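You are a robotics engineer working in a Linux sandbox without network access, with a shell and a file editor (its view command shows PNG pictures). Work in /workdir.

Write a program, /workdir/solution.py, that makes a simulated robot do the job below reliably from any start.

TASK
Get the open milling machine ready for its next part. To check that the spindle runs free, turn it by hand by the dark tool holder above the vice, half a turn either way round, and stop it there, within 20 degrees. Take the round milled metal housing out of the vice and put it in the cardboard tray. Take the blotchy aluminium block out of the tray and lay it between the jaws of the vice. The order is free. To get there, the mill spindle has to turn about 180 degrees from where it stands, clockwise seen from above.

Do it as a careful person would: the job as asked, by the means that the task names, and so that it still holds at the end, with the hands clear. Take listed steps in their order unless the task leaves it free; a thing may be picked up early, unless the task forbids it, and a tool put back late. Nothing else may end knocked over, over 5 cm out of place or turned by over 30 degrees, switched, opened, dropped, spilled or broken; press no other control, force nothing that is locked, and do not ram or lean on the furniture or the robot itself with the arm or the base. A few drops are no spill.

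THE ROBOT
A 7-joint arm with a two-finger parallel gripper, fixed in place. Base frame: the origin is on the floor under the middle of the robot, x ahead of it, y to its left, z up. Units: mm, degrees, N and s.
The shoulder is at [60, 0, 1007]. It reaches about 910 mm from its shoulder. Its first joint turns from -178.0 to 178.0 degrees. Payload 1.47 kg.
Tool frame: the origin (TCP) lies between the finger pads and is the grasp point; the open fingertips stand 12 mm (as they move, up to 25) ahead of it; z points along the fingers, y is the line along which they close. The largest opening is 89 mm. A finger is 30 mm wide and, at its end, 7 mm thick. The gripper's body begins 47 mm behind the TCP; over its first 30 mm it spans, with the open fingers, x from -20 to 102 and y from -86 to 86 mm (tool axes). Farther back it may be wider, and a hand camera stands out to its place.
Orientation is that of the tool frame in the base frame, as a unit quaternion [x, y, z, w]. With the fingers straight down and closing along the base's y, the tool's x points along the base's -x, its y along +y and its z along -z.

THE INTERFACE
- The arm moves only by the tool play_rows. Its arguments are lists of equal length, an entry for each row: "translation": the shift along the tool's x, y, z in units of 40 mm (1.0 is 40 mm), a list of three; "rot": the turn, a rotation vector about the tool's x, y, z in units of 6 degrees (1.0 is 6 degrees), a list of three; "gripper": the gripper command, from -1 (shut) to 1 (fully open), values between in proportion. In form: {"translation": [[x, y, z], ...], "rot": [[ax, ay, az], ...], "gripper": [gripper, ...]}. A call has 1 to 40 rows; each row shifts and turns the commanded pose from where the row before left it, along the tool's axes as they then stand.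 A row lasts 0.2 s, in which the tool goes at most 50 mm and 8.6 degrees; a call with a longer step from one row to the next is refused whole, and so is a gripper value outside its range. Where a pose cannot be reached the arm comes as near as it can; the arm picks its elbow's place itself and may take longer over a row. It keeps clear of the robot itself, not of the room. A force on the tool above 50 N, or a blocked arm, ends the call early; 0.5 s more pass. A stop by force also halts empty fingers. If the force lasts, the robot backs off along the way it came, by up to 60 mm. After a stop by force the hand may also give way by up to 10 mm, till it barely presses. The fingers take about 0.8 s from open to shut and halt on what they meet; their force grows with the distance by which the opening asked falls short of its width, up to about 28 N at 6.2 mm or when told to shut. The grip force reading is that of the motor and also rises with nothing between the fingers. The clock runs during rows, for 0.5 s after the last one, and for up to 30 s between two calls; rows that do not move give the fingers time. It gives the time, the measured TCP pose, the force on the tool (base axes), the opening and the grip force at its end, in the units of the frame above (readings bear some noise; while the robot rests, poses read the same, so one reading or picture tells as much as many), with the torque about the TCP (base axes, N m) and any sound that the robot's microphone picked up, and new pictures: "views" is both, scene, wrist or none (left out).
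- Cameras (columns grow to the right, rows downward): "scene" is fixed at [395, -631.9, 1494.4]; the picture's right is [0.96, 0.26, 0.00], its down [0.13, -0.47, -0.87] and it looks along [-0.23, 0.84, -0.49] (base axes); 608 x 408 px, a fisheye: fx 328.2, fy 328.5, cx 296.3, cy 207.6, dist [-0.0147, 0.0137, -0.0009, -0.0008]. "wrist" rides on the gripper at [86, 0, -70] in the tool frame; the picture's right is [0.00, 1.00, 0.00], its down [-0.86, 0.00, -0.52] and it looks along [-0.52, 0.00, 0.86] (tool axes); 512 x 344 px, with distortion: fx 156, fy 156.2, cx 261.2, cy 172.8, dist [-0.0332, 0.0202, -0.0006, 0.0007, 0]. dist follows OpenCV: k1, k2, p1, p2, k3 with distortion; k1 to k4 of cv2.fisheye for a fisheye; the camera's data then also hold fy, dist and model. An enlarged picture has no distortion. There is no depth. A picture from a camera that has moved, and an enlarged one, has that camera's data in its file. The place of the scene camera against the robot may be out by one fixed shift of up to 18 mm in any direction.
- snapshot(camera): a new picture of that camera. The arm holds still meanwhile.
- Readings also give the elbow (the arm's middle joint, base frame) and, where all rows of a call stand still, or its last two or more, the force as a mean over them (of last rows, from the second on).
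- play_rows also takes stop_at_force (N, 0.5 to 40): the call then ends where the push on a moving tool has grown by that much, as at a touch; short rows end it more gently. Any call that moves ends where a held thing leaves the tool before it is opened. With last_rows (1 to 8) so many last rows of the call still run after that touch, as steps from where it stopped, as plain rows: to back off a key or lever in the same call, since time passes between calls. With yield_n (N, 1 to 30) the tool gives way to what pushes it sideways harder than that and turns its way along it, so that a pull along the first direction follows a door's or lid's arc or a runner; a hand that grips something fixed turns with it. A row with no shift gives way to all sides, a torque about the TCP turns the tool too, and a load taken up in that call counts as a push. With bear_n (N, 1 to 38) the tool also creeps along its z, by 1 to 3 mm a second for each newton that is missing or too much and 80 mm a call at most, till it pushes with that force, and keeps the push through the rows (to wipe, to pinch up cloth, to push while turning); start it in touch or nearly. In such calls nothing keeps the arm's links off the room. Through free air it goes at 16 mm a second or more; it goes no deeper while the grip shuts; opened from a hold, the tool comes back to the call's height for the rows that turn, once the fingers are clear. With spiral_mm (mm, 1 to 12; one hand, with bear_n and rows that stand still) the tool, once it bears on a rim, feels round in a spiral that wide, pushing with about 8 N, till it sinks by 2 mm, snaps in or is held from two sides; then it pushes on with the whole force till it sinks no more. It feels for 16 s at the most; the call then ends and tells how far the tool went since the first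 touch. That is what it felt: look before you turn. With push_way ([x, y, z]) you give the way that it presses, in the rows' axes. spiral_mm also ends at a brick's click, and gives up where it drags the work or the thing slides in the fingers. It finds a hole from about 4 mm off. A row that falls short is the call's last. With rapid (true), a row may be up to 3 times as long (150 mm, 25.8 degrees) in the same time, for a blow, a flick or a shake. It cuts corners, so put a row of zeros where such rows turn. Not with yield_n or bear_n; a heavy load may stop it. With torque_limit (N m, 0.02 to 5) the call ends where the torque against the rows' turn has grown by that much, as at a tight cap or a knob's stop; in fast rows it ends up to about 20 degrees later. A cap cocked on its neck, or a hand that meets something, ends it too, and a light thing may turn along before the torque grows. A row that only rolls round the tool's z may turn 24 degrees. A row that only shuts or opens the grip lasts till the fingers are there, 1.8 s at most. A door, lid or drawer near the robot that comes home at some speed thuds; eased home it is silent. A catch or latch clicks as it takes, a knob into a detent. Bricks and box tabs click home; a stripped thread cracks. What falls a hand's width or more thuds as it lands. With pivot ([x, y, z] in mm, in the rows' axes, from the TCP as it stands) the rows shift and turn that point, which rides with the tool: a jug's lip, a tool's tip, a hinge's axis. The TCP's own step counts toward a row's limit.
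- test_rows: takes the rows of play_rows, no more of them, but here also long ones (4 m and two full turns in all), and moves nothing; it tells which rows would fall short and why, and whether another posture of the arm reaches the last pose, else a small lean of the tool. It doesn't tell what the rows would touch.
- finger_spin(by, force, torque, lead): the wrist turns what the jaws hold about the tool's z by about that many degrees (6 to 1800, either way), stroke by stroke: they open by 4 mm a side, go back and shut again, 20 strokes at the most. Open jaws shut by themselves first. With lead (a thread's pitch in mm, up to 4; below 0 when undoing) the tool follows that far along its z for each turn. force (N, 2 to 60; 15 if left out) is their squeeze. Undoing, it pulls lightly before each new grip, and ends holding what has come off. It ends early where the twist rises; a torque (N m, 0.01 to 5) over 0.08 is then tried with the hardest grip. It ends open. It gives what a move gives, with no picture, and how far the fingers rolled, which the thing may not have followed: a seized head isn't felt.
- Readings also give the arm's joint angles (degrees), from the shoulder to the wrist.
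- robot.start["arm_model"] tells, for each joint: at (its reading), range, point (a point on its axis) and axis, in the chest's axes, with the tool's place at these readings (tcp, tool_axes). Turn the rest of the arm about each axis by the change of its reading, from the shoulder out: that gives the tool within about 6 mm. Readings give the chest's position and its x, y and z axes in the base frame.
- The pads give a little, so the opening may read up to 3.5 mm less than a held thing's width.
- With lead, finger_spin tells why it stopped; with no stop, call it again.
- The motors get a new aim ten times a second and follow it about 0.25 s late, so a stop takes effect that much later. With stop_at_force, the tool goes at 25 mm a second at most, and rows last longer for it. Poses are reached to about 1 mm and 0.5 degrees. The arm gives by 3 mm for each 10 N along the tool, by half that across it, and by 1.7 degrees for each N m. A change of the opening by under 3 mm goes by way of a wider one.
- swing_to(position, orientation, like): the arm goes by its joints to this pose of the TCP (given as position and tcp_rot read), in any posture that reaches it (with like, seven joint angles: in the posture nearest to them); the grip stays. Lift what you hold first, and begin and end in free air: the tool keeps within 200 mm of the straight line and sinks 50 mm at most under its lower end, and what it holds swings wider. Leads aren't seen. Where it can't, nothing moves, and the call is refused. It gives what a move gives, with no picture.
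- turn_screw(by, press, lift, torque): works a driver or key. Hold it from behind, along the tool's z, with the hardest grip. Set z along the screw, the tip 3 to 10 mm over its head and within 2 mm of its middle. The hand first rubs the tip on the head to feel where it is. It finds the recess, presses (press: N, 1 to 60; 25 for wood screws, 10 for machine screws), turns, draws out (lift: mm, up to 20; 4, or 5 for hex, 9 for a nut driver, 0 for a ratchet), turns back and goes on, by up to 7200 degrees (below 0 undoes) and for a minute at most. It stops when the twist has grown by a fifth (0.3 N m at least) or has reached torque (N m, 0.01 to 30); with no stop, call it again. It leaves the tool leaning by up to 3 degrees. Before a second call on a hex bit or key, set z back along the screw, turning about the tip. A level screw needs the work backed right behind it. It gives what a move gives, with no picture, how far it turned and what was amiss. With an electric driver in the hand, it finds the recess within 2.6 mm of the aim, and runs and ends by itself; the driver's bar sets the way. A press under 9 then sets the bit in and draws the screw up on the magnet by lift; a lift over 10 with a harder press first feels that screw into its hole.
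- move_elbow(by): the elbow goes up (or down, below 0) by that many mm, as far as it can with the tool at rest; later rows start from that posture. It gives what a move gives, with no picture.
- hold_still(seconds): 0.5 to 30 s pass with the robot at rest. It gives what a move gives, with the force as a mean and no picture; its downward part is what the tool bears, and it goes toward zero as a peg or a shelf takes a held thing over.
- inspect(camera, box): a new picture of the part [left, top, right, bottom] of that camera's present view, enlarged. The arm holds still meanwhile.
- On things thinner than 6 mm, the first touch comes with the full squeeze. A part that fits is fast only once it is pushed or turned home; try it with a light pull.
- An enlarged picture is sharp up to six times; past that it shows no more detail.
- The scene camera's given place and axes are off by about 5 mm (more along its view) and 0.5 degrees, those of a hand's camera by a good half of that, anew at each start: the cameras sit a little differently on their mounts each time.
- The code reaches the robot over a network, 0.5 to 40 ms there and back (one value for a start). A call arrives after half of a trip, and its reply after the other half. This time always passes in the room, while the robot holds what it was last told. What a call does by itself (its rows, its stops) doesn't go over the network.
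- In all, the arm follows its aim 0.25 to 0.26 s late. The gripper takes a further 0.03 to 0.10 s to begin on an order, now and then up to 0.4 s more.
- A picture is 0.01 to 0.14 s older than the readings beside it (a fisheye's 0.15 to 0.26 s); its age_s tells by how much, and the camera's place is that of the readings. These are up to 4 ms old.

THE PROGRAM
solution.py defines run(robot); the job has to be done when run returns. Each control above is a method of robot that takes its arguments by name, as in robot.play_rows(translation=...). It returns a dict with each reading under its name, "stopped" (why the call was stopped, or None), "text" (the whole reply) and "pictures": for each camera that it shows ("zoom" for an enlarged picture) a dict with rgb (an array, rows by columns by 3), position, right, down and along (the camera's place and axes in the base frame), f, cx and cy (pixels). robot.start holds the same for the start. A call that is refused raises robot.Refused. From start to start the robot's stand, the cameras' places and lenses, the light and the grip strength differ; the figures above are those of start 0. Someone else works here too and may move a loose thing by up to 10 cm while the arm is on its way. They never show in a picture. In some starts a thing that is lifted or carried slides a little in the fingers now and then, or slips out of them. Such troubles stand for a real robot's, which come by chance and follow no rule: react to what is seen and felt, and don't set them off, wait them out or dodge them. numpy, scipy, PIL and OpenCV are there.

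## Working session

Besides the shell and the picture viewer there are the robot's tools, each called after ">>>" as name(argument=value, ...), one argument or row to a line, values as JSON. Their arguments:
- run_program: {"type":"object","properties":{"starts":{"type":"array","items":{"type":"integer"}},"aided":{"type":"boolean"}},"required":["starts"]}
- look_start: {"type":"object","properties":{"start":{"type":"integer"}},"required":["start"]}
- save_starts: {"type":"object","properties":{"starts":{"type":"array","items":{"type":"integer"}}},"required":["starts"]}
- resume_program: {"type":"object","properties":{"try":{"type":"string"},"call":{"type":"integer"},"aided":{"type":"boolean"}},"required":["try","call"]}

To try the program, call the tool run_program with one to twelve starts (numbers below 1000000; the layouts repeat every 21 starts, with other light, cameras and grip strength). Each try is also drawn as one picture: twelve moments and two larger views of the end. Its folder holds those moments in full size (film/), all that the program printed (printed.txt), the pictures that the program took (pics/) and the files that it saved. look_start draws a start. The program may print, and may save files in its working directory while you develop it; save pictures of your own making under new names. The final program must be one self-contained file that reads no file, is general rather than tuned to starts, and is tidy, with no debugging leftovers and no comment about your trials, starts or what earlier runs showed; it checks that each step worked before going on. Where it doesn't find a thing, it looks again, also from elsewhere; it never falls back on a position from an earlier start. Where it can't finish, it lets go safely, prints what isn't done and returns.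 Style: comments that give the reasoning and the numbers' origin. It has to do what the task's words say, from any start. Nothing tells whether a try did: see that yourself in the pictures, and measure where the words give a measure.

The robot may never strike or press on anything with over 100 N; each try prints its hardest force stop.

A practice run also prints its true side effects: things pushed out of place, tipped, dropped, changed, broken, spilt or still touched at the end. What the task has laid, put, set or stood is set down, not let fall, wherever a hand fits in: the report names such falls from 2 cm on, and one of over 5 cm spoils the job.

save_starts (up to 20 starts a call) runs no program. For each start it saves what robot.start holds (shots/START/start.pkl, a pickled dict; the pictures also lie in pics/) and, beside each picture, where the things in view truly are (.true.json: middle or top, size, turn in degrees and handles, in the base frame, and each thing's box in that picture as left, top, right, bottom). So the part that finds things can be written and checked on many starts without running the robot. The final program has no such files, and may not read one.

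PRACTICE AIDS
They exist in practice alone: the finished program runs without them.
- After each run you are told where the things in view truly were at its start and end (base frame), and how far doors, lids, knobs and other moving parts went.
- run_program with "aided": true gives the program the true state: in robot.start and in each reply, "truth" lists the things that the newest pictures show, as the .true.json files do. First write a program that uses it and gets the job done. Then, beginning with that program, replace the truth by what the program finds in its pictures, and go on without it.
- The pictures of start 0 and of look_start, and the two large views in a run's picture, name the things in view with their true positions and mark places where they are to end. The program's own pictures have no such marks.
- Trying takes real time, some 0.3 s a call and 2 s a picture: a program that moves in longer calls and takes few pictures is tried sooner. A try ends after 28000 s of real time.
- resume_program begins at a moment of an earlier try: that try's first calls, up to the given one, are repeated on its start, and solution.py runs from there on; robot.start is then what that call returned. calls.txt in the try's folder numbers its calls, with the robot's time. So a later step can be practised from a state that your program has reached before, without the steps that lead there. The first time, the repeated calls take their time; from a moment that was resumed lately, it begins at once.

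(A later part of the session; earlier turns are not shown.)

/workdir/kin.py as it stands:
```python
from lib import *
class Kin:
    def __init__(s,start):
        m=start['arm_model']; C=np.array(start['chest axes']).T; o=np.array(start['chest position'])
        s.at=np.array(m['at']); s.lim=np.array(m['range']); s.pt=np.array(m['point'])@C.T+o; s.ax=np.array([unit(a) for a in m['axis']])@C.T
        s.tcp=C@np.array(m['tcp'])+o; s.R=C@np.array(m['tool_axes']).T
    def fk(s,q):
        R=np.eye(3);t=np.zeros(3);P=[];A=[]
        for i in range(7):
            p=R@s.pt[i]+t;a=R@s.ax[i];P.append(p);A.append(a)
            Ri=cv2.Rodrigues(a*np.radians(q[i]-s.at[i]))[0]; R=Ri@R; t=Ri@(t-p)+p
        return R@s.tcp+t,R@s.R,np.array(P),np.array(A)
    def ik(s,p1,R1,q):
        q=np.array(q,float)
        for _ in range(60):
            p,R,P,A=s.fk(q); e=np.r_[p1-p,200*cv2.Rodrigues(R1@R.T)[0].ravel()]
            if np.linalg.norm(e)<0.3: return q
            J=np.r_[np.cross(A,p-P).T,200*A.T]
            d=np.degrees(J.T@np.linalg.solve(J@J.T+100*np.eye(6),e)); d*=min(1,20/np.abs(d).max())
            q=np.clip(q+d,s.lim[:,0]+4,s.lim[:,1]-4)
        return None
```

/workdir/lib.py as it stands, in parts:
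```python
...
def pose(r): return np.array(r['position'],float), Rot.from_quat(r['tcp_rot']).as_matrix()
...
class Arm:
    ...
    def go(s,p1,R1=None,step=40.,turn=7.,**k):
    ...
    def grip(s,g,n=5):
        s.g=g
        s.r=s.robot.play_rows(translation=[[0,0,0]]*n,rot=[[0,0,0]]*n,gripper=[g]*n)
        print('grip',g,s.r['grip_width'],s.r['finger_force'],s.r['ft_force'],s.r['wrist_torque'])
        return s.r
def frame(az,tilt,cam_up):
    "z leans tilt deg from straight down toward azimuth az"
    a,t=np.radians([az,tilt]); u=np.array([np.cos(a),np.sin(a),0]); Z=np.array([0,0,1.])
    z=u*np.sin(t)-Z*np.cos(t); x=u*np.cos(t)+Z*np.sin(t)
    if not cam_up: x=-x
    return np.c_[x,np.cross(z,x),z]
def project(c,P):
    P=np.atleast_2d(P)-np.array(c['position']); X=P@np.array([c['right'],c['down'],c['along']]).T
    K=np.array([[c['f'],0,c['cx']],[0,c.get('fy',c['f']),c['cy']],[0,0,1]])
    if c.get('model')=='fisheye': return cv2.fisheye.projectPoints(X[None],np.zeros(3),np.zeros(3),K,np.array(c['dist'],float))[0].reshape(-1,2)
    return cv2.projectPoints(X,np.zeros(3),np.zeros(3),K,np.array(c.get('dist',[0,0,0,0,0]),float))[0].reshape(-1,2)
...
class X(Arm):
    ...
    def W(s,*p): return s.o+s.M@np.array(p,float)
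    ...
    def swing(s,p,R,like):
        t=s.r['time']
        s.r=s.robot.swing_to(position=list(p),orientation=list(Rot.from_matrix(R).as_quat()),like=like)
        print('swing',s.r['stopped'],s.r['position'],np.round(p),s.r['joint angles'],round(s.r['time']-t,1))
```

```bash
cd /workdir; cut -c1-210 runs/011_start1/printed.txt | sed 's/stopped in row.*tool got/STOP/' | head -62 | grep -v "rd tray"
```

```text
[7.6, 4.1, 12.0, 27.5, -1.4, 148.4, -161.6]
turn -135.0
go [ 328.  106. 1266.] err [ 0.1 -0.2 -1.2] 0.3 None [-6.1, -24.5, 16.5, 87.9, 7.2, 115.5, -100.4] [-17.2, 23.5, 1290.4] [0.4, 0.2, -0.9]
go [ 346.  134. 1150.] err [ 0.5 -0.2  1. ] 0.5 None [-20.9, -49.7, 20.5, 127.8, 31.2, 86.5, -48.4] [-114.4, 84.2, 1231.3] [-0.1, -0.9, 0.2]
[1.0, -45.6, 9.9, 129.1, 19.2, 79.9, -36.6]
go [ 417.  205. 1030.] err [-0.5 -0.   1.3] 0.2 None [5.9, -34.8, 18.1, 146.1, 31.7, 42.7, -40.5] [-64.5, 4.4, 1276.5] [-0.1, -0.1, -0.2]
grip 0.05617977528089879 47.1 0.0 [-0.7, 0.1, -1.3] [0.03, -0.02, 0.03]
go [ 417.  205. 1130.] err [ 0.8  0.2 -0.6] 0.3 None [28.6, -48.1, 2.4, 156.4, 64.2, 15.6, -67.8] [-101.8, -85.6, 1239.6] [0.8, -0.6, -1.0]
go [ 445.  233. 1225.] err [0.6 0.8 0. ] 0.5 None [25.1, -41.7, 1.0, 147.4, 142.3, 31.8, -142.9] [-80.9, -62.8, 1261.9] [-0.5, -0.6, -1.0]
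go [ 464.  262. 1238.] err [-0.5  0.7 -0.8] 0.5 None [13.8, -36.1, 15.8, 146.7, 171.9, 43.7, -162.0] [-70.1, -18.5, 1276.2] [0.0, 0.9, 0.7]
go [ 491.  282. 1250.] err [-0.4 -0.7  0.8] 0.4 None [4.7, -30.8, 24.0, 139.4, 172.2, 42.5, -159.3] [-52.8, 10.2, 1283.5] [0.3, -0.9, -0.1]
stroke 15 None [-0.2  0.  15.1] [-0.5  0.2 14. ] [7.3, -27.0, 14.4, 140.1, 147.3, 54.2, -141.5] [0.3, 0.8, -0.5] [0.0, 0.04, 0.0] 47.1
grip -1 39.7 27.7 [0.5, 0.0, 0.0] [-0.08, 0.1, -0.01]
stroke -30 None [  0.2   0.1 -19.6] [-0.2 -0.2 14.1] [-31.4, -52.1, 53.9, 139.1, 174.7, 41.4, -131.3] [-0.6, 1.4, -0.4] [0.1, 0.18, 0.07] 39.7
grip 0.05617977528089879 47.1 0.0 [-0.4, 1.0, -0.2] [-0.01, 0.02, -0.01]
stroke 30 None [ 0.1  0.1 30.2] [-0.9 -0.8 14.3] [-33.5, -32.6, 42.4, 140.5, 141.3, 77.7, -120.3] [0.4, 0.8, -0.9] [0.0, 0.01, 0.02] 47.1
grip -1 39.9 27.8 [-0.1, 0.4, -0.8] [0.1, -0.12, -0.06]
stroke -30 None [  0.2  -0.2 -30.3] [-0.9  0.1 14.1] [-31.2, -52.0, 54.0, 139.0, 176.0, 40.9, -132.8] [-1.6, 1.3, 0.5] [0.21, 0.07, 0.04] 39.9
grip 0.05617977528089879 46.4 0.0 [-1.5, -0.2, 0.2] [-0.02, 0.0, 0.03]
stroke 30 None [-0.   0.1 30. ] [-1.2 -0.6 13.8] [-32.7, -32.6, 42.1, 140.6, 141.8, 77.1, -120.9] [-0.4, 0.0, -0.7] [0.02, -0.01, 0.02] 46.4
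grip -1 39.5 27.8 [0.0, -0.7, -0.7] [-0.03, 0.08, -0.03]
stroke -30 None [ -0.1  -0.  -30.1] [-0.4 -0.3 13.9] [-31.5, -52.2, 54.2, 139.0, 175.7, 41.0, -132.2] [-4.1, 5.5, -0.7] [0.03, -0.17, 0.1] 39.5
grip 0.05617977528089879 47.3 0.1 [-0.4, 0.5, 0.3] [0.02, -0.01, -0.04]
stroke 30 None [ 0.1  0.2 30.1] [-0.6  0.6 13. ] [-33.3, -32.6, 42.5, 140.5, 141.6, 77.6, -120.5] [-0.1, 1.4, 0.4] [0.03, 0.03, -0.06] 47.3
grip -1 39.3 27.8 [-0.9, -0.3, 0.8] [-0.1, 0.2, -0.02]
stroke -30 None [  0.   -0.2 -29.6] [-0.6 -0.2 14.2] [-31.6, -52.2, 54.2, 139.1, 175.6, 41.4, -132.0] [-1.0, 1.2, -0.4] [-0.09, 0.1, 0.02] 39.3
grip 0.05617977528089879 47.1 0.1 [-0.4, 1.1, 0.2] [-0.02, -0.03, 0.01]
stroke 30 None [-0.1  0.1 29.7] [-0.9 -0.1 13.5] [-33.6, -32.9, 42.8, 140.6, 142.1, 77.6, -120.6] [0.5, 0.0, -0.2] [0.01, 0.0, -0.02] 47.1
grip -1 39.7 27.6 [-1.3, 1.0, 0.2] [-0.04, 0.07, 0.05]
stroke -30 stopped in row 8: the arm was blocked (hand on something outside); the commanded pose is now the measured one [  0.1  -0.2 -29.8] [-1.  -0.1 14.1] [-32.3, -52.9, 54.7, 139.1, 175.5, 41.7, -131.0] [-1
grip 0.05617977528089879 47.1 0.1 [0.2, -0.5, 0.3] [-0.03, 0.04, 0.0]
stroke 30 None [-0.1 -0.2 30.1] [-0.3  0.5 13. ] [-35.0, -33.1, 43.8, 140.7, 142.4, 78.8, -120.4] [-0.6, 0.3, 0.2] [-0.02, 0.01, 0.01] 47.1
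grip -1 39.7 28.1 [0.0, -0.1, -0.5] [-0.04, 0.03, 0.02]
stroke -30 None [ -0.    0.1 -29.7] [ 0.4  0.1 12.4] [-32.6, -52.6, 54.9, 139.1, 175.5, 42.4, -131.2] [1.4, 2.7, 1.2] [0.12, -0.09, 0.03] 39.7
grip 0.05617977528089879 47.2 0.0 [0.3, 0.4, -0.8] [0.03, -0.01, 0.04]
stroke 15 None [-0.   0.3 14.7] [-0.  -0.6 12.6] [-31.5, -43.8, 48.0, 142.5, 158.0, 61.0, -123.9] [0.7, 0.2, 0.7] [-0.02, -0.02, 0.04] 47.2
go [ 464.  262. 1238.] err [-0.2  0.1 -0.5] 0.3 None [-19.5, -49.7, 43.6, 147.8, 169.1, 47.7, -134.4] [-113.5, 99.5, 1225.4] [0.4, 0.1, -0.5]
go [ 445.  233. 1225.] err [-0.7  0.3  0.9] 0.5 None [-11.9, -50.7, 28.6, 151.3, 138.0, 48.6, -117.3] [-129.6, 66.7, 1227.1] [-0.4, -0.8, 0.4]
go [ 417.  205. 1130.] err [ 0.7 -0.5  0.1] 0.4 None [-7.6, -54.4, 24.3, 153.9, 85.6, 41.9, -79.4] [-145.6, 48.3, 1216.7] [-0.9, 0.0, -0.4]
go [ 474.  262. 1020.] err [-0.1  0.3 -0.2] 0.4 None [-30.1, -28.6, 54.2, 132.9, 48.8, 44.1, -48.6] [-18.4, 94.0, 1282.4] [-0.6, 0.7, -0.1]
   T housing [ -7.   0. 944.] -180 9 in hand [-9. -0. 82.] w 88.9 t 71.0
   T m block [-752. -421.  873.] -180 0 in hand [-690.  425. -225.] w 88.9 t 71.0
go [ 500.  288. 1000.] err [-0.1 -0.3  0.4] 0.3 None [-37.0, -19.0, 65.0, 129.2, 44.0, 36.1, -45.0] [26.8, 80.9, 1288.8] [-0.3, 0.7, -0.2]
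   T housing [ -7.   0. 944.] -180 9 in hand [-32.  -0.  47.] w 69.5 t 72.0
   T m block [-752. -421.  873.] -180 0 in hand [-712.  419. -268.] w 69.5 t 72.0
go [500. 288. 960.] err [-0.   0.4 -0.6] 0.3 None [-39.9, -12.6, 71.6, 132.9, 42.1, 26.6, -44.8] [51.7, 69.2, 1296.4] [0.3, 0.3, -0.4]
grip -1 50.6 27.8 [-0.1, -0.9, -0.1] [0.01, -0.01, 0.0]
   T housing [ -7.   1. 944.] -180 9 in hand [-12.  -1.  12.] w 50.6 t 76.1
   T m block [-752. -421.  873.] -180 0 in hand [-693.  421. -299.] w 50.6 t 76.1
go [ 500.  288. 1010.] err [-0.  -0.4 -0.3] 0.1 None [-36.7, -19.9, 63.9, 128.1, 43.4, 38.0, -44.3] [25.2, 85.0, 1290.9] [0.1, 0.0, -0.4]
   T housing [ -8.  -1. 994.] -180 9 in hand [-12.   0.  11.] w 50.6 t 77.1
   T m block [-752. -421.  873.] -180 0 in hand [-717.  420. -256.] w 50.6 t 77.1
go [ 530.  134. 1020.] err [ 0.6 -0.1 -1.3] 0.4 None [-42.2, -26.9, 51.8, 134.1, 44.6, 40.4, -41.8] [8.8, 98.8, 1285.5] [-0.4, 0.5, -0.5]
   w 50.6 27.9
go [ 516. -120. 1020.] err [ 1.7 -0.9  1.5] 0.4 None [-58.8, -25.3, 39.2, 137.2, 37.5, 38.4, -38.6] [44.6, 93.6, 1287.7] [0.6, -1.4, 0.0]
   w 50.6 27.8
go [ 431. -346. 1020.] err [-1.9  0.8 -1.1] 0.1 None [-77.9, -15.6, 32.3, 133.1, 24.7, 32.3, -27.0] [78.4, 42.8, 1300.7] [0.1, -1.1, -0.1]
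   w 50.6 27.9
```

View /workdir/runs/011_start1/film.png

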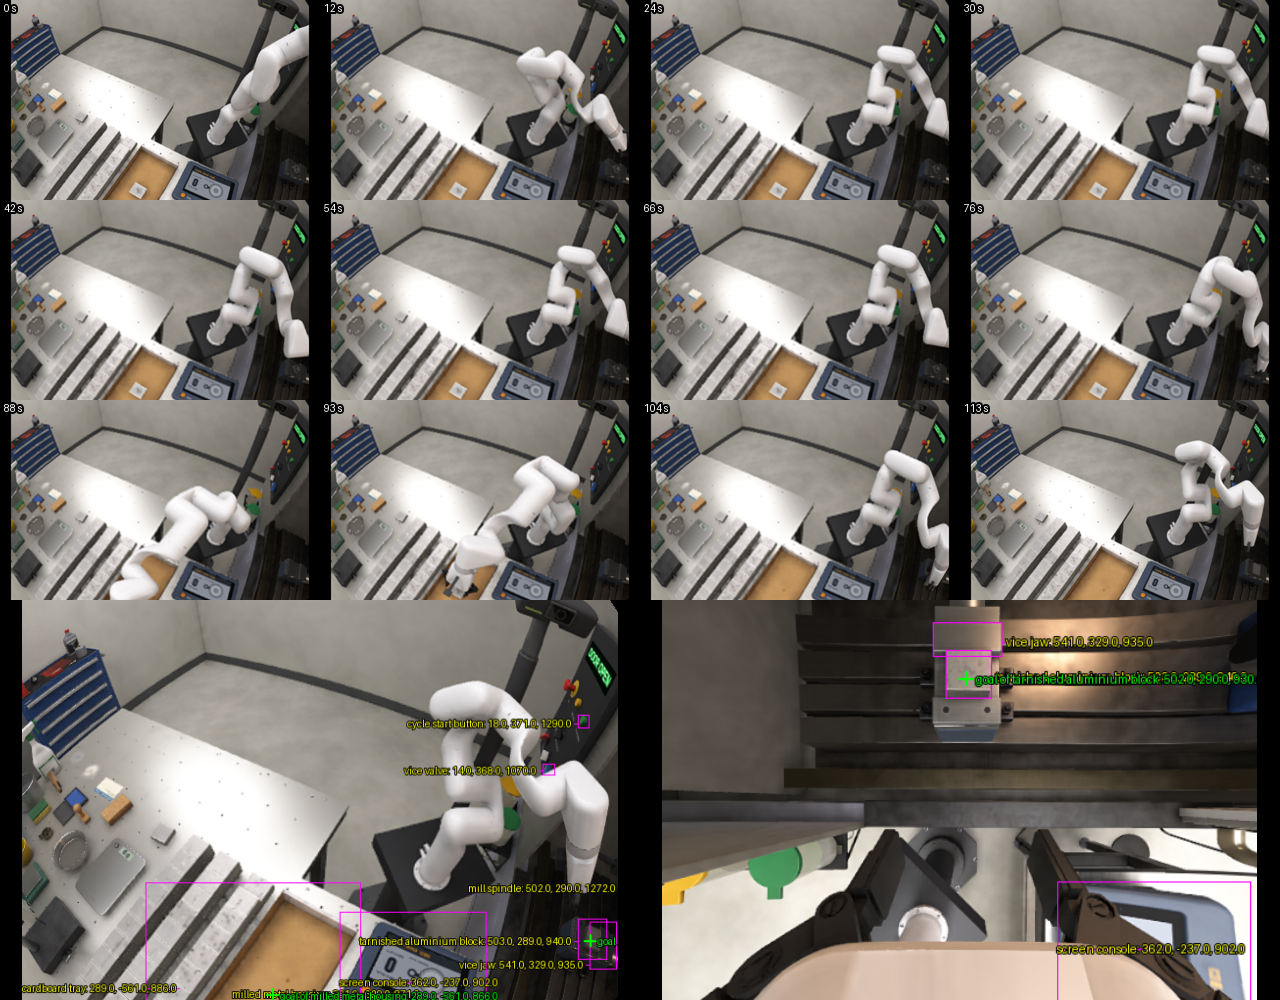

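```bash
cd /workdir; cat > mk.sh <<'E'
#!/bin/bash
(cat lib.py; tail -n +2 kin.py; cat $1) > solution.py
E
cat > e5.py <<'E'
Z=np.array([0,0,1.])
def run(robot):
    a=X(robot); W=a.W; az=a.az; k=Kin(robot.start)
    S=W(0,0,1255); b=np.degrees(np.arctan2(S[1],S[0]-60)); 
    def sw(p,R):
        q=k.ik(p,R,[b,-20,0,140,0,0,0]); print('want',np.round(q))
        try: a.swing(p,R,[float(x) for x in q])
        except robot.Refused as e: print('refused',e)
    u=frame(b,90,True)[:,2]
    sw(S-u*130-Z*200,frame(b,30,True))
    sw(S-u*60-Z*120,frame(b,70,True))
    sw(S-u*60-Z*100,frame(b,95,True))
    sw(S-u*90-Z*10,frame(b,95,True))
    sw(S-u*130-Z*200,frame(b,30,True))
    sw(S-u*80-Z*10,frame(b,100,True))
    sw(S-u*130-Z*200,frame(b,30,True))
    a.grip(47/44.5-1)
    a.go(S-u*110-Z*110,frame(b,65,True))
    a.go(S-u*80-Z*20,frame(b,100,True))
    R=frame(b,110,True)
    a.go(S-R[:,2]*50,R)
    a.go(S-R[:,2]*14,R,step=10,stop_at_force=10)
    def stroke(by):
        p,R=pose(a.r); n=int(np.ceil(abs(by)/4)); rv=R.T@[0,0,by/n/6]
        a.r=robot.play_rows(translation=[[0,0,0]]*n,rot=[list(rv)]*n,gripper=[a.g]*n,pivot=list(R.T@(S-p)))
        p1,R1=pose(a.r)
        print('stroke',by,a.r['stopped'],np.round(Rot.from_matrix(R1@R.T).as_rotvec(degrees=True),1),np.round(R1.T@(S-p1),1),a.r['joint angles'],a.r['ft_force'],a.r['wrist_torque'],a.r['grip_width'])
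    stroke(az+6-b)
    for i in range(3):
        a.grip(-1); stroke(-30); a.grip(47/44.5-1); stroke(30)
E
./mk.sh e5.py
```

```text
(no output)
```

>>> run_program(
  starts=[0],
  aided=true,
)

```text
start 0: the program ran to its end; ended at 49 s after 25 calls; force stops 0; side effects: none; picture: runs/012_start0/film.png
truly, at the start (base frame, mm): mill spindle middle [431.0, 361.0, 1273.0], turned to 0.0 degrees (shut 0.0, open 360.0); milled metal housing middle [426.0, 355.0, 944.0], turned -135.0 degrees; cardboard tray middle [218.0, -491.0, 886.0], turned -136.0 degrees; tarnished aluminium block middle [197.0, -469.0, 873.0], turned -135.0 degrees; machine vice top [431.0, 361.0, 930.0], turned -135.0 degrees; screen console middle [292.0, -166.0, 902.0], turned -135.0 degrees; console run button middle [276.0, -290.0, 940.0], slid to -0.0 (shut 0.0, open 2.0)
truly, at the end (base frame, mm): mill spindle middle [431.0, 361.0, 1272.0], turned to 89.4 degrees (shut 0.0, open 360.0); milled metal housing middle [426.0, 355.0, 944.0], turned -135.0 degrees; cardboard tray middle [218.0, -491.0, 886.0], turned -136.0 degrees; tarnished aluminium block middle [197.0, -469.0, 873.0], turned -135.0 degrees; machine vice top [431.0, 361.0, 930.0], turned -135.0 degrees; spindle head middle [524.0, 454.0, 1505.0], slid to 0.5 (shut 0.0, open 250.0); vice jaw middle [470.0, 399.0, 935.0], slid to 0.0 (shut 0.0, open 19.0)
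truly, parts that move: mill spindle turns from 0 (shut) to 360 (open) degrees: 0 at the start, 0 to 89.4 on the way, 89.4 at the end; console run button slides from 0 (shut) to 2 (open) mm: -0 at the start, -0 to -0 on the way, -0 at the end; vice jaw slides from 0 (shut) to 19 (open) mm: 0 at the start, 0 to 0 on the way, 0 at the end; spindle head slides from 0 (shut) to 250 (open) mm: 0 at the start, 0 to 0.5 on the way, 0.5 at the end
None [366.7, 297.9, 1245.7] [ 366.  298. 1245.] [44.1, -38.6, 0.2, 161.4, 0.4, -37.8, -0.3] 1.2
want [ 44. -41.   0. 149.  -0.  42.  -0.]
swing None [337.7, 270.3, 1054.9] [ 338.  270. 1055.] [43.7, -40.9, 0.4, 149.1, 0.7, 41.6, -0.6] 2.2
want [ 44. -31.   0. 160.  -0. -49.  -0.]
swing None [374.3, 305.2, 1245.4] [ 374.  305. 1245.] [6.8, -54.1, 31.7, 146.3, 153.0, 25.8, -127.1] 3.7
want [ 44. -41.   0. 149.  -0.  42.  -0.]
swing None [337.3, 269.8, 1054.5] [ 338.  270. 1055.] [43.3, -40.8, 0.8, 148.9, 0.9, 42.0, -0.7] 3.7
grip 0.05617977528089879 46.9 0.0 [-0.4, -0.8, 0.9] [-0.04, 0.02, 0.03]
go [ 352.  284. 1145.] err [ 0.1 -0.4  0.9] 0.2 None [44.0, -51.3, 0.6, 162.1, 2.1, 4.3, -1.5] [-79.4, -135.4, 1231.3] [0.0, 1.0, -0.5]
go [ 374.  305. 1235.] err [ 0.1  0.8 -1.3] 0.3 None [45.9, -29.5, -1.1, 161.4, 0.8, -51.7, -1.0] [-8.5, -71.8, 1285.9] [-0.2, -0.1, -0.4]
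go [ 397.  328. 1238.] err [-0.2 -0.4  0.8] 0.4 None [45.8, -11.6, -1.6, 153.6, -0.4, -72.1, -0.3] [55.6, -7.1, 1305.4] [0.2, 0.8, 0.8]
go [ 422.  352. 1250.] err [0.5 0.2 0.4] 0.5 None [45.7, -6.6, -1.2, 146.1, 0.6, -69.6, -0.8] [72.0, 12.1, 1304.6] [0.0, 0.1, -0.8]
stroke 6.782680540592963 None [0.1 0.1 6.7] [-0.1  0.6 13.5] [43.1, -5.9, -5.4, 145.2, -13.1, -70.4, 8.4] [0.1, 0.2, 0.3] [0.01, 0.01, -0.02] 46.9
grip -1 39.8 27.8 [0.9, -2.9, 0.9] [0.02, -0.06, -0.02]
stroke -30 None [ -0.4   0.3 -30. ] [ 0.5 -0.5 13.5] [53.4, 1.2, 11.4, 135.2, 42.1, -77.3, -29.9] [-0.1, -2.7, 0.5] [-0.29, -0.07, -0.03] 39.8
grip 0.05617977528089879 47.4 0.0 [-1.2, 0.1, 0.1] [-0.02, -0.01, -0.03]
stroke 30 None [ 0.4 -0.1 30.2] [-0.5 -0.4 13.9] [41.7, -6.1, -4.4, 145.3, -13.7, -70.2, 9.1] [-0.3, 0.0, -0.6] [-0.02, -0.04, 0.06] 47.4
grip -1 39.5 27.2 [2.1, 1.5, -0.6] [0.07, -0.12, 0.01]
stroke -30 None [ -0.1  -0.4 -30. ] [ 0.9 -0.6 13.6] [51.9, 1.3, 12.6, 135.4, 41.5, -77.7, -29.4] [2.7, 0.6, 0.2] [0.18, -0.08, 0.02] 39.5
grip 0.05617977528089879 46.5 0.1 [-0.5, -0.5, 0.0] [-0.02, 0.01, 0.03]
stroke 30 None [ 0.4  0.2 30. ] [-0.1 -0.8 14.3] [40.2, -6.0, -3.1, 145.3, -13.7, -70.4, 9.4] [0.6, 0.3, 0.3] [0.0, -0.02, -0.02] 46.5
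grip -1 39.7 27.4 [-0.5, 0.3, 0.1] [0.27, 0.02, -0.03]
stroke -30 None [ -0.2  -0.1 -30.5] [ 0.4 -0.4 13.7] [50.8, 1.6, 14.0, 135.1, 41.8, -78.1, -29.7] [-0.1, 1.4, 0.0] [0.09, -0.16, -0.01] 39.7
grip 0.05617977528089879 47.1 0.0 [0.2, -0.1, -0.1] [0.01, 0.01, 0.0]
stroke 30 None [-0.1 -0.  30.1] [ 0.3  0.1 13.9] [39.0, -5.9, -1.6, 145.3, -13.2, -70.6, 8.7] [0.9, 0.4, 0.3] [0.0, 0.01, 0.0] 47.1
```

```bash
cd /workdir; cut -c1-190 $(ls -d runs/* | tail -1)/printed.txt | head -20
```

```text
want [ 44. -41.   0. 149.  -0.  42.  -0.]
swing None [338.2, 270.2, 1054.7] [ 338.  270. 1055.] [43.9, -40.5, 0.1, 148.6, 0.6, 42.1, -0.4] 3.3
want [ 44. -35.   0. 160.  -0. -14.  -0.]
swing None [388.5, 319.6, 1134.7] [ 388.  319. 1135.] [44.1, -35.3, 0.4, 159.6, 0.8, -14.3, -0.6] 1.8
want [ 44. -17.   0. 164.   0. -62.  -0.]
refused it found no way there; nothing moved
want [ 44. -38.   0. 161.  -0. -38.   0.]
swing None [366.7, 297.9, 1245.7] [ 366.  298. 1245.] [44.1, -38.6, 0.2, 161.4, 0.4, -37.8, -0.3] 1.2
want [ 44. -41.   0. 149.  -0.  42.  -0.]
swing None [337.7, 270.3, 1054.9] [ 338.  270. 1055.] [43.7, -40.9, 0.4, 149.1, 0.7, 41.6, -0.6] 2.2
want [ 44. -31.   0. 160.  -0. -49.  -0.]
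swing None [374.3, 305.2, 1245.4] [ 374.  305. 1245.] [6.8, -54.1, 31.7, 146.3, 153.0, 25.8, -127.1] 3.7
want [ 44. -41.   0. 149.  -0.  42.  -0.]
swing None [337.3, 269.8, 1054.5] [ 338.  270. 1055.] [43.3, -40.8, 0.8, 148.9, 0.9, 42.0, -0.7] 3.7
grip 0.05617977528089879 46.9 0.0 [-0.4, -0.8, 0.9] [-0.04, 0.02, 0.03]
go [ 352.  284. 1145.] err [ 0.1 -0.4  0.9] 0.2 None [44.0, -51.3, 0.6, 162.1, 2.1, 4.3, -1.5] [-79.4, -135.4, 1231.3] [0.0, 1.0, -0.5]
go [ 374.  305. 1235.] err [ 0.1  0.8 -1.3] 0.3 None [45.9, -29.5, -1.1, 161.4, 0.8, -51.7, -1.0] [-8.5, -71.8, 1285.9] [-0.2, -0.1, -0.4]
go [ 397.  328. 1238.] err [-0.2 -0.4  0.8] 0.4 None [45.8, -11.6, -1.6, 153.6, -0.4, -72.1, -0.3] [55.6, -7.1, 1305.4] [0.2, 0.8, 0.8]
go [ 422.  352. 1250.] err [0.5 0.2 0.4] 0.5 None [45.7, -6.6, -1.2, 146.1, 0.6, -69.6, -0.8] [72.0, 12.1, 1304.6] [0.0, 0.1, -0.8]
stroke 6.782680540592963 None [0.1 0.1 6.7] [-0.1  0.6 13.5] [43.1, -5.9, -5.4, 145.2, -13.1, -70.4, 8.4] [0.1, 0.2, 0.3] [0.01, 0.01, -0.02] 46.9
```

```bash
cd /workdir; cat > e6.py <<'E'
Z=np.array([0,0,1.])
def tip(w): return 12+np.sqrt(55**2-(35.5-(89-w)/2)**2)-42
def run(robot):
    import builtins
    log=open('log.txt','w'); real=builtins.print
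    builtins.print=lambda *a,**k: real(*a,file=log,flush=True)
    D=[]
    try: job(robot,D)
    finally:
        pickle.dump(D,open('data.pkl','wb')); builtins.print=real
def job(robot,D):
    a=X(robot); W=a.W; az=a.az; k=Kin(robot.start)
    p,R=pose(a.r); c=robot.start['pictures']['wrist']; mp=R.T@(c['position']-p); mR=R.T@np.array([c['right'],c['down'],c['along']]).T
    last={}
    def keep(label,r,name):
        T={t['name']:t for t in r['truth']}
        D.append(dict(label=label,pic=r['pictures'][name],pose=pose(a.r),truth=T,width=a.r['grip_width'],keys=list(r)))
        for m in ('milled metal housing','tarnished aluminium block','cardboard tray','screen console'):
            if m in T:
                t=T[m]; s=(tuple(t['centre']),t['yaw'],t['tilt'])
                if last.get(m)!=s: print('   T',label,m[-7:],np.round(a.M.T@(t['centre']-a.o)),round(t['yaw']-az),t['tilt'],'in hand',np.round(pose(a.r)[1].T@(t['centre']-pose(a.r)[0])), 'w',a.r['grip_width'],'t',a.r['time'])
                last[m]=s
        return T
    def look(label,P,half):
        p,R=pose(a.r); A=R@mR; cam=dict(c,position=p+R@mp,right=A[:,0],down=A[:,1],along=A[:,2])
        x,y=project(cam,P)[0]; hw=min(255,half*c['f']/((P-cam['position'])@cam['along'])); hh=hw*2/3
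        x=np.clip(x,hw,512-hw); y=np.clip(y,hh,344-hh)
        return keep(label,robot.inspect(camera='wrist',box=[int(x-hw),int(y-hh),int(x+hw),int(y+hh)]),'zoom')
    def wide(label): return keep(label,robot.snapshot(camera='wrist'),'wrist')
    keep('start',robot.start,'wrist')
    look('far',W(40,30,940),230)
    S=W(0,0,1255); b=np.degrees(np.arctan2(S[1],S[0]-60)); u=frame(b,90,True)[:,2]
    p,R=S-u*130-Z*200,frame(b,30,True)
    a.swing(p,R,[float(x) for x in k.ik(p,R,[b,-20,0,140,0,0,0])])
    look('cal',W(-15,0,940),110)
    for (uu,vv,zz),h,t in (((-60,-40,1000),45,30),((-70,30,1000),-35,30),((-40,0,980),0,60),((-70,0,1000),0,22)):
        a.go(W(uu,vv,zz),frame(az+h,t,True)); look('cal',W(-20,0,940),100)
    a.g=47/44.5-1
    a.go(S-u*130-Z*200,frame(b,30,True)); a.r=robot.move_elbow(by=100)
    a.go(S-u*110-Z*110,frame(b,65,True))
    a.go(S-u*80-Z*40,frame(b,95,True)); look('holder',S,75)
    R=frame(b,110,True)
    a.go(S-R[:,2]*50,R); look('holder',S,75)
    a.go(S-R[:,2]*14,R,step=10,stop_at_force=10)
    def stroke(by):
        p,R=pose(a.r); n=int(np.ceil(abs(by)/4)); rv=R.T@[0,0,by/n/6]
        a.r=robot.play_rows(translation=[[0,0,0]]*n,rot=[list(rv)]*n,gripper=[a.g]*n,pivot=list(R.T@(S-p)))
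        print('stroke',a.r['stopped'],a.r['joint angles'],a.r['ft_force'])
    stroke(az+6-b); look('cutter',W(0,0,1224),33)
    for i in range(6):
        a.grip(-1); stroke(-30); a.grip(47/44.5-1); stroke(30); look('cutter',W(0,0,1224),33)
    stroke(b-az-6)
    a.go(S-R[:,2]*50,R); a.go(S-u*80-Z*40,frame(b,95,True)); a.go(S-u*110-Z*110,frame(b,65,True))
    a.g=1
    a.go(W(-40,0,1020),frame(az,30,True))
    t=look('housing',W(0,0,940),110)['milled metal housing']
    def seat(t): return np.array(t['centre'])-7*frame(t['yaw'],90,True)[:,2]
    c0=seat(t)
    R=frame(az,30,True); g=np.array([c0[0],c0[1],930+3+tip(51)*.866+7.5])-a.M@[3,0,0]
    a.g=70/44.5-1
    a.go(g+Z*35,R); look('housing near',c0,70); a.go(g,R,step=10,stop_at_force=8); a.grip(-1); look('housing gripped',c0,70)
    a.go(g+Z*50,R); look('housing held',c0+Z*50,70)
    def carry(back):
        path=[(W(-90,-130,1020),az-20),(W(-280,-300,1020),az-50),(W(-500,-400,1020),az-80),(W(-750,-400,1040),az-90)]
        if back: path=path[::-1][1:]+[(W(-3,0,1000),az)]
        for p,h in path:
            a.go(p,frame(h,30,True)); print('   w',a.r['grip_width'],a.r['finger_force']); wide('carry')
            if a.r['stopped']: print(a.r['text'])
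    carry(False)
    R=frame(az-90,21,True)
    a.go(W(-750,-560,920),R); look('housing over tray',W(-750,-560,900),90)
    a.go(W(-750,-560,880),R,step=10,stop_at_force=4); a.grip(70/44.5-1); a.go(W(-750,-530,960),frame(az-90,30,True)); look('housing in tray',W(-750,-560,870),110)
    a.g=1
    a.go(W(-750,-390,960),frame(az-90,30,True))
    T=look('block',W(-750,-420,880),200); t=T.get('tarnished aluminium block') or wide('block?')['tarnished aluminium block']
    c0=np.array(t['centre']); h=az-90+(t['yaw']-az+90)%180-90
    R=frame(h,30,True); g=np.array([c0[0],c0[1],863+2.5+tip(64)*.866+7.5])-R[:,2]*[1,1,0]*5
    a.g=82/44.5-1
    a.go(g+Z*35,R); look('block near',c0,80); a.go(g,R,step=10,stop_at_force=8); a.grip(-1); look('block gripped',c0,70)
    a.go(g+Z*90,R); look('block held',c0+Z*90,70)
    carry(True); look('block over vice',W(0,0,985),70)
    R=frame(az,30,True)
    a.go(W(-2.5,0,975),R); a.go(W(-2.5,0,950),R,step=10,stop_at_force=4); a.grip(82/44.5-1); a.go(W(-40,0,1010),R); look('block in vice',W(-10,0,945),100)
E
./mk.sh e6.py
```

```text
(no output)
```

>>> run_program(
  starts=[3,4,5,7,11,19,14,82],
  aided=true,
)

```text
start 3: the program ran to its end; ended at 118 s after 101 calls; force stops 0; side effects: none; picture: runs/013_start3/film.png
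truly, at the start (base frame, mm): mill spindle middle [431.0, 361.0, 1273.0], turned to 0.0 degrees (shut 0.0, open 360.0); milled metal housing middle [426.0, 356.0, 944.0], turned -135.0 degrees; cardboard tray middle [218.0, -491.0, 886.0], turned -136.0 degrees; tarnished aluminium block middle [197.0, -469.0, 873.0], turned -135.0 degrees; machine vice top [431.0, 361.0, 930.0], turned -135.0 degrees
truly, at the end (base frame, mm): milled metal housing middle [290.0, -559.0, 871.0], turned 135.0 degrees; cardboard tray middle [218.0, -491.0, 886.0], turned -136.0 degrees; tarnished aluminium block middle [433.0, 363.0, 940.0], turned -45.0 degrees; machine vice top [431.0, 361.0, 930.0], turned -135.0 degrees; vice jaw middle [470.0, 399.0, 935.0], slid to 0.0 (shut 0.0, open 19.0)
truly, parts that move: mill spindle turns from 0 (shut) to 360 (open) degrees: 0 at the start, 0 to 179.8 on the way, 179.8 at the end; vice jaw slides from 0 (shut) to 19 (open) mm: 0 at the start, 0 to 0 on the way, 0 at the end; spindle head slides from 0 (shut) to 250 (open) mm: 0 at the start, 0 to 0.9 on the way, 0.9 at the end; console run button slides from 0 (shut) to 2 (open) mm: -0 at the start, -0 to -0 on the way, -0 at the end

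start 4: the program ran to its end; ended at 121 s after 101 calls; force stops 0; side effects: none; picture: runs/013_start4/film.png
truly, at the start (base frame, mm): mill spindle middle [502.0, 290.0, 1273.0], turned to 0.0 degrees (shut 0.0, open 360.0); milled metal housing middle [497.0, 285.0, 944.0], turned -135.0 degrees; cardboard tray middle [289.0, -561.0, 886.0], turned -136.0 degrees; tarnished aluminium block middle [268.0, -540.0, 873.0], turned -135.0 degrees; machine vice top [502.0, 290.0, 930.0], turned -135.0 degrees
truly, at the end (base frame, mm): mill spindle middle [502.0, 290.0, 1272.0], turned to 178.6 degrees (shut 0.0, open 360.0); tarnished aluminium block middle [501.0, 289.0, 940.0], turned -45.0 degrees; machine vice top [502.0, 290.0, 930.0], turned -135.0 degrees; vice jaw middle [541.0, 329.0, 935.0], slid to 0.0 (shut 0.0, open 19.0)
truly, parts that move: mill spindle turns from 0 (shut) to 360 (open) degrees: 0 at the start, 0 to 178.6 on the way, 178.6 at the end; vice jaw slides from 0 (shut) to 19 (open) mm: 0 at the start, 0 to 0 on the way, 0 at the end; spindle head slides from 0 (shut) to 250 (open) mm: 0 at the start, 0 to 0.9 on the way, 0.9 at the end; console run button slides from 0 (shut) to 2 (open) mm: -0 at the start, -0 to -0 on the way, -0 at the end

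start 5: the program ran to its end; ended at 118 s after 101 calls; force stops 3, the hardest at 53 N; side effects: none; picture: runs/013_start5/film.png
truly, at the start (base frame, mm): mill spindle middle [467.0, 325.0, 1273.0], turned to 0.0 degrees (shut 0.0, open 360.0); milled metal housing middle [462.0, 320.0, 944.0], turned -135.0 degrees; cardboard tray middle [254.0, -526.0, 886.0], turned -136.0 degrees; tarnished aluminium block middle [233.0, -505.0, 873.0], turned -135.0 degrees; machine vice top [467.0, 325.0, 930.0], turned -135.0 degrees; spindle head middle [560.0, 418.0, 1506.0], slid to 0.0 (shut 0.0, open 250.0)
truly, at the end (base frame, mm): mill spindle middle [467.0, 325.0, 1272.0], turned to 179.0 degrees (shut 0.0, open 360.0); milled metal housing middle [326.0, -597.0, 871.0], turned 138.0 degrees; cardboard tray middle [254.0, -526.0, 886.0], turned -136.0 degrees; tarnished aluminium block middle [466.0, 324.0, 940.0], turned -45.0 degrees; machine vice top [467.0, 325.0, 930.0], turned -135.0 degrees; vice jaw middle [505.0, 364.0, 935.0], slid to 0.0 (shut 0.0, open 19.0)
truly, parts that move: mill spindle turns from 0 (shut) to 360 (open) degrees: 0 at the start, -0.1 to 179 on the way, 179 at the end; spindle head slides from 0 (shut) to 250 (open) mm: 0 at the start, 0 to 1.1 on the way, 1.1 at the end; vice jaw slides from 0 (shut) to 19 (open) mm: 0 at the start, 0 to 0 on the way, 0 at the end; vice valve turns from 0 (shut) to 90 (open) degrees: 0 at the start, 0 to 0 on the way, 0 at the end; console run button slides from 0 (shut) to 2 (open) mm: -0 at the start, -0 to -0 on the way, -0 at the end

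start 7: the program ran to its end; ended at 122 s after 101 calls; force stops 0; side effects: spare was dropped, not set down; tarnished aluminium block was let fall 9 cm into its place; picture: runs/013_start7/film.png
truly, at the start (base frame, mm): mill spindle middle [502.0, 290.0, 1273.0], turned to 0.0 degrees (shut 0.0, open 360.0); milled metal housing middle [497.0, 285.0, 944.0], turned -135.0 degrees; cardboard tray middle [289.0, -561.0, 886.0], turned -136.0 degrees; tarnished aluminium block middle [268.0, -540.0, 873.0], turned -135.0 degrees; machine vice top [502.0, 290.0, 930.0], turned -135.0 degrees; screen console middle [362.0, -237.0, 902.0], turned -135.0 degrees; console run button middle [346.0, -361.0, 940.0], slid to -0.0 (shut 0.0, open 2.0); braided console lead middle [213.0, -222.0, 845.0]
truly, at the end (base frame, mm): mill spindle middle [502.0, 290.0, 1272.0], turned to 179.5 degrees (shut 0.0, open 360.0); milled metal housing middle [360.0, -629.0, 871.0], turned 135.0 degrees; cardboard tray middle [289.0, -561.0, 886.0], turned -136.0 degrees; tarnished aluminium block middle [270.0, -545.0, 873.0], turned -140.0 degrees; machine vice top [502.0, 290.0, 930.0], turned -135.0 degrees; vice jaw middle [541.0, 329.0, 935.0], slid to 0.0 (shut 0.0, open 19.0)
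truly, parts that move: mill spindle turns from 0 (shut) to 360 (open) degrees: 0 at the start, 0 to 179.5 on the way, 179.5 at the end; console run button slides from 0 (shut) to 2 (open) mm: -0 at the start, -0 to -0 on the way, -0 at the end; vice jaw slides from 0 (shut) to 19 (open) mm: 0 at the start, 0 to 0 on the way, 0 at the end; vice valve turns from 0 (shut) to 90 (open) degrees: 0 at the start, 0 to 0 on the way, 0 at the end; spindle head slides from 0 (shut) to 250 (open) mm: 0 at the start, 0 to 1 on the way, 1 at the end; cycle start button slides from 0 (shut) to 4 (open) mm: -0 at the start, -0 to -0 on the way, -0 at the end

start 11: the program ran to its end; ended at 122 s after 101 calls; force stops 0; side effects: none; picture: runs/013_start11/film.png
truly, at the start (base frame, mm): mill spindle middle [467.0, 325.0, 1273.0], turned to 0.0 degrees (shut 0.0, open 360.0); milled metal housing middle [462.0, 320.0, 944.0], turned -135.0 degrees; cardboard tray middle [253.0, -526.0, 886.0], turned -136.0 degrees; tarnished aluminium block middle [233.0, -505.0, 873.0], turned -135.0 degrees; machine vice top [467.0, 325.0, 930.0], turned -135.0 degrees; screen console middle [327.0, -201.0, 902.0], turned -135.0 degrees; console run button middle [311.0, -325.0, 940.0], slid to -0.0 (shut 0.0, open 2.0); braided console lead middle [178.0, -187.0, 845.0]
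truly, at the end (base frame, mm): mill spindle middle [467.0, 325.0, 1272.0], turned to 179.0 degrees (shut 0.0, open 360.0); milled metal housing middle [327.0, -594.0, 871.0], turned 134.0 degrees; cardboard tray middle [254.0, -526.0, 886.0], turned -136.0 degrees; tarnished aluminium block middle [468.0, 324.0, 940.0], turned -45.0 degrees; machine vice top [467.0, 325.0, 930.0], turned -135.0 degrees; vice jaw middle [505.0, 364.0, 935.0], slid to 0.0 (shut 0.0, open 19.0)
truly, parts that move: mill spindle turns from 0 (shut) to 360 (open) degrees: 0 at the start, 0 to 179.1 on the way, 179 at the end; console run button slides from 0 (shut) to 2 (open) mm: -0 at the start, -0 to -0 on the way, -0 at the end; vice jaw slides from 0 (shut) to 19 (open) mm: 0 at the start, 0 to 0 on the way, 0 at the end; spindle head slides from 0 (shut) to 250 (open) mm: 0 at the start, 0 to 1 on the way, 1 at the end

start 19: the program ran to its end; ended at 119 s after 101 calls; force stops 0; side effects: none; picture: runs/013_start19/film.png
truly, at the start (base frame, mm): milled metal housing middle [250.0, 603.0, 944.0], turned -90.0 degrees; cardboard tray middle [701.0, -143.0, 886.0], turned -91.0 degrees; tarnished aluminium block middle [671.0, -142.0, 873.0], turned -90.0 degrees; machine vice top [250.0, 610.0, 930.0], turned -90.0 degrees; braided console lead middle [408.0, 44.0, 845.0]; console run button middle [600.0, 40.0, 940.0], slid to -0.0 (shut 0.0, open 2.0); screen console middle [524.0, 139.0, 902.0], turned -90.0 degrees
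truly, at the end (base frame, mm): milled metal housing middle [249.0, 611.0, 938.0], turned -89.0 degrees; cardboard tray middle [701.0, -143.0, 886.0], turned -91.0 degrees; tarnished aluminium block middle [251.0, 612.0, 957.0], turned 0.0 degrees; machine vice top [250.0, 610.0, 930.0], turned -90.0 degrees; vice jaw middle [250.0, 665.0, 935.0], slid to 0.0 (shut 0.0, open 19.0)
truly, parts that move: console run button slides from 0 (shut) to 2 (open) mm: -0 at the start, -0 to -0 on the way, -0 at the end; vice jaw slides from 0 (shut) to 19 (open) mm: 0 at the start, 0 to 0 on the way, 0 at the end; mill spindle turns from 0 (shut) to 360 (open) degrees: 0 at the start, 0 to 177.5 on the way, 177.5 at the end; spindle head slides from 0 (shut) to 250 (open) mm: 0 at the start, 0 to 0 on the way, 0 at the end

start 14: the program ran to its end; ended at 118 s after 101 calls; force stops 0; side effects: none; picture: runs/013_start14/film.png
truly, at the start (base frame, mm): mill spindle middle [467.0, 325.0, 1273.0], turned to 0.0 degrees (shut 0.0, open 360.0); milled metal housing middle [462.0, 320.0, 944.0], turned -135.0 degrees; cardboard tray middle [254.0, -526.0, 886.0], turned -136.0 degrees; tarnished aluminium block middle [233.0, -505.0, 873.0], turned -135.0 degrees; machine vice top [467.0, 325.0, 930.0], turned -135.0 degrees
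truly, at the end (base frame, mm): mill spindle middle [467.0, 325.0, 1272.0], turned to 178.4 degrees (shut 0.0, open 360.0); milled metal housing middle [323.0, -593.0, 871.0], turned 134.0 degrees; cardboard tray middle [254.0, -526.0, 886.0], turned -136.0 degrees; tarnished aluminium block middle [466.0, 324.0, 940.0], turned -45.0 degrees; machine vice top [467.0, 325.0, 930.0], turned -135.0 degrees; vice jaw middle [505.0, 364.0, 935.0], slid to 0.0 (shut 0.0, open 19.0)
truly, parts that move: mill spindle turns from 0 (shut) to 360 (open) degrees: 0 at the start, 0 to 178.4 on the way, 178.4 at the end; vice jaw slides from 0 (shut) to 19 (open) mm: 0 at the start, 0 to 0 on the way, 0 at the end; spindle head slides from 0 (shut) to 250 (open) mm: 0 at the start, 0 to 1 on the way, 1 at the end; console run button slides from 0 (shut) to 2 (open) mm: -0 at the start, -0 to -0 on the way, -0 at the end

start 82: the program ran to its end; ended at 116 s after 101 calls; force stops 0; side effects: milled metal housing was let fall 5 cm into its place; picture: runs/013_start82/film.png
truly, at the start (base frame, mm): mill spindle middle [250.0, 610.0, 1273.0], turned to 0.0 degrees (shut 0.0, open 360.0); milled metal housing middle [250.0, 603.0, 944.0], turned -90.0 degrees; cardboard tray middle [701.0, -143.0, 886.0], turned -91.0 degrees; tarnished aluminium block middle [671.0, -142.0, 873.0], turned -90.0 degrees; machine vice top [250.0, 610.0, 930.0], turned -90.0 degrees; console run button middle [600.0, 40.0, 940.0], slid to -0.0 (shut 0.0, open 2.0); screen console middle [524.0, 139.0, 902.0], turned -90.0 degrees; braided console lead middle [408.0, 44.0, 845.0]
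truly, at the end (base frame, mm): mill spindle middle [250.0, 610.0, 1272.0], turned to 177.7 degrees (shut 0.0, open 360.0); milled metal housing middle [252.0, 613.0, 943.0], turned -76.0 degrees; cardboard tray middle [701.0, -143.0, 886.0], turned -91.0 degrees; tarnished aluminium block middle [251.0, 611.0, 961.0], turned 0.0 degrees; machine vice top [250.0, 610.0, 930.0], turned -90.0 degrees; vice jaw middle [250.0, 665.0, 935.0], slid to -0.0 (shut 0.0, open 19.0)
truly, parts that move: mill spindle turns from 0 (shut) to 360 (open) degrees: 0 at the start, -0.1 to 177.7 on the way, 177.7 at the end; console run button slides from 0 (shut) to 2 (open) mm: -0 at the start, -0 to -0 on the way, -0 at the end; vice jaw slides from 0 (shut) to 19 (open) mm: 0 at the start, 0 to 0 on the way, -0 at the end; spindle head slides from 0 (shut) to 250 (open) mm: 0 at the start, 0 to 0.9 on the way, 0.9 at the end
```

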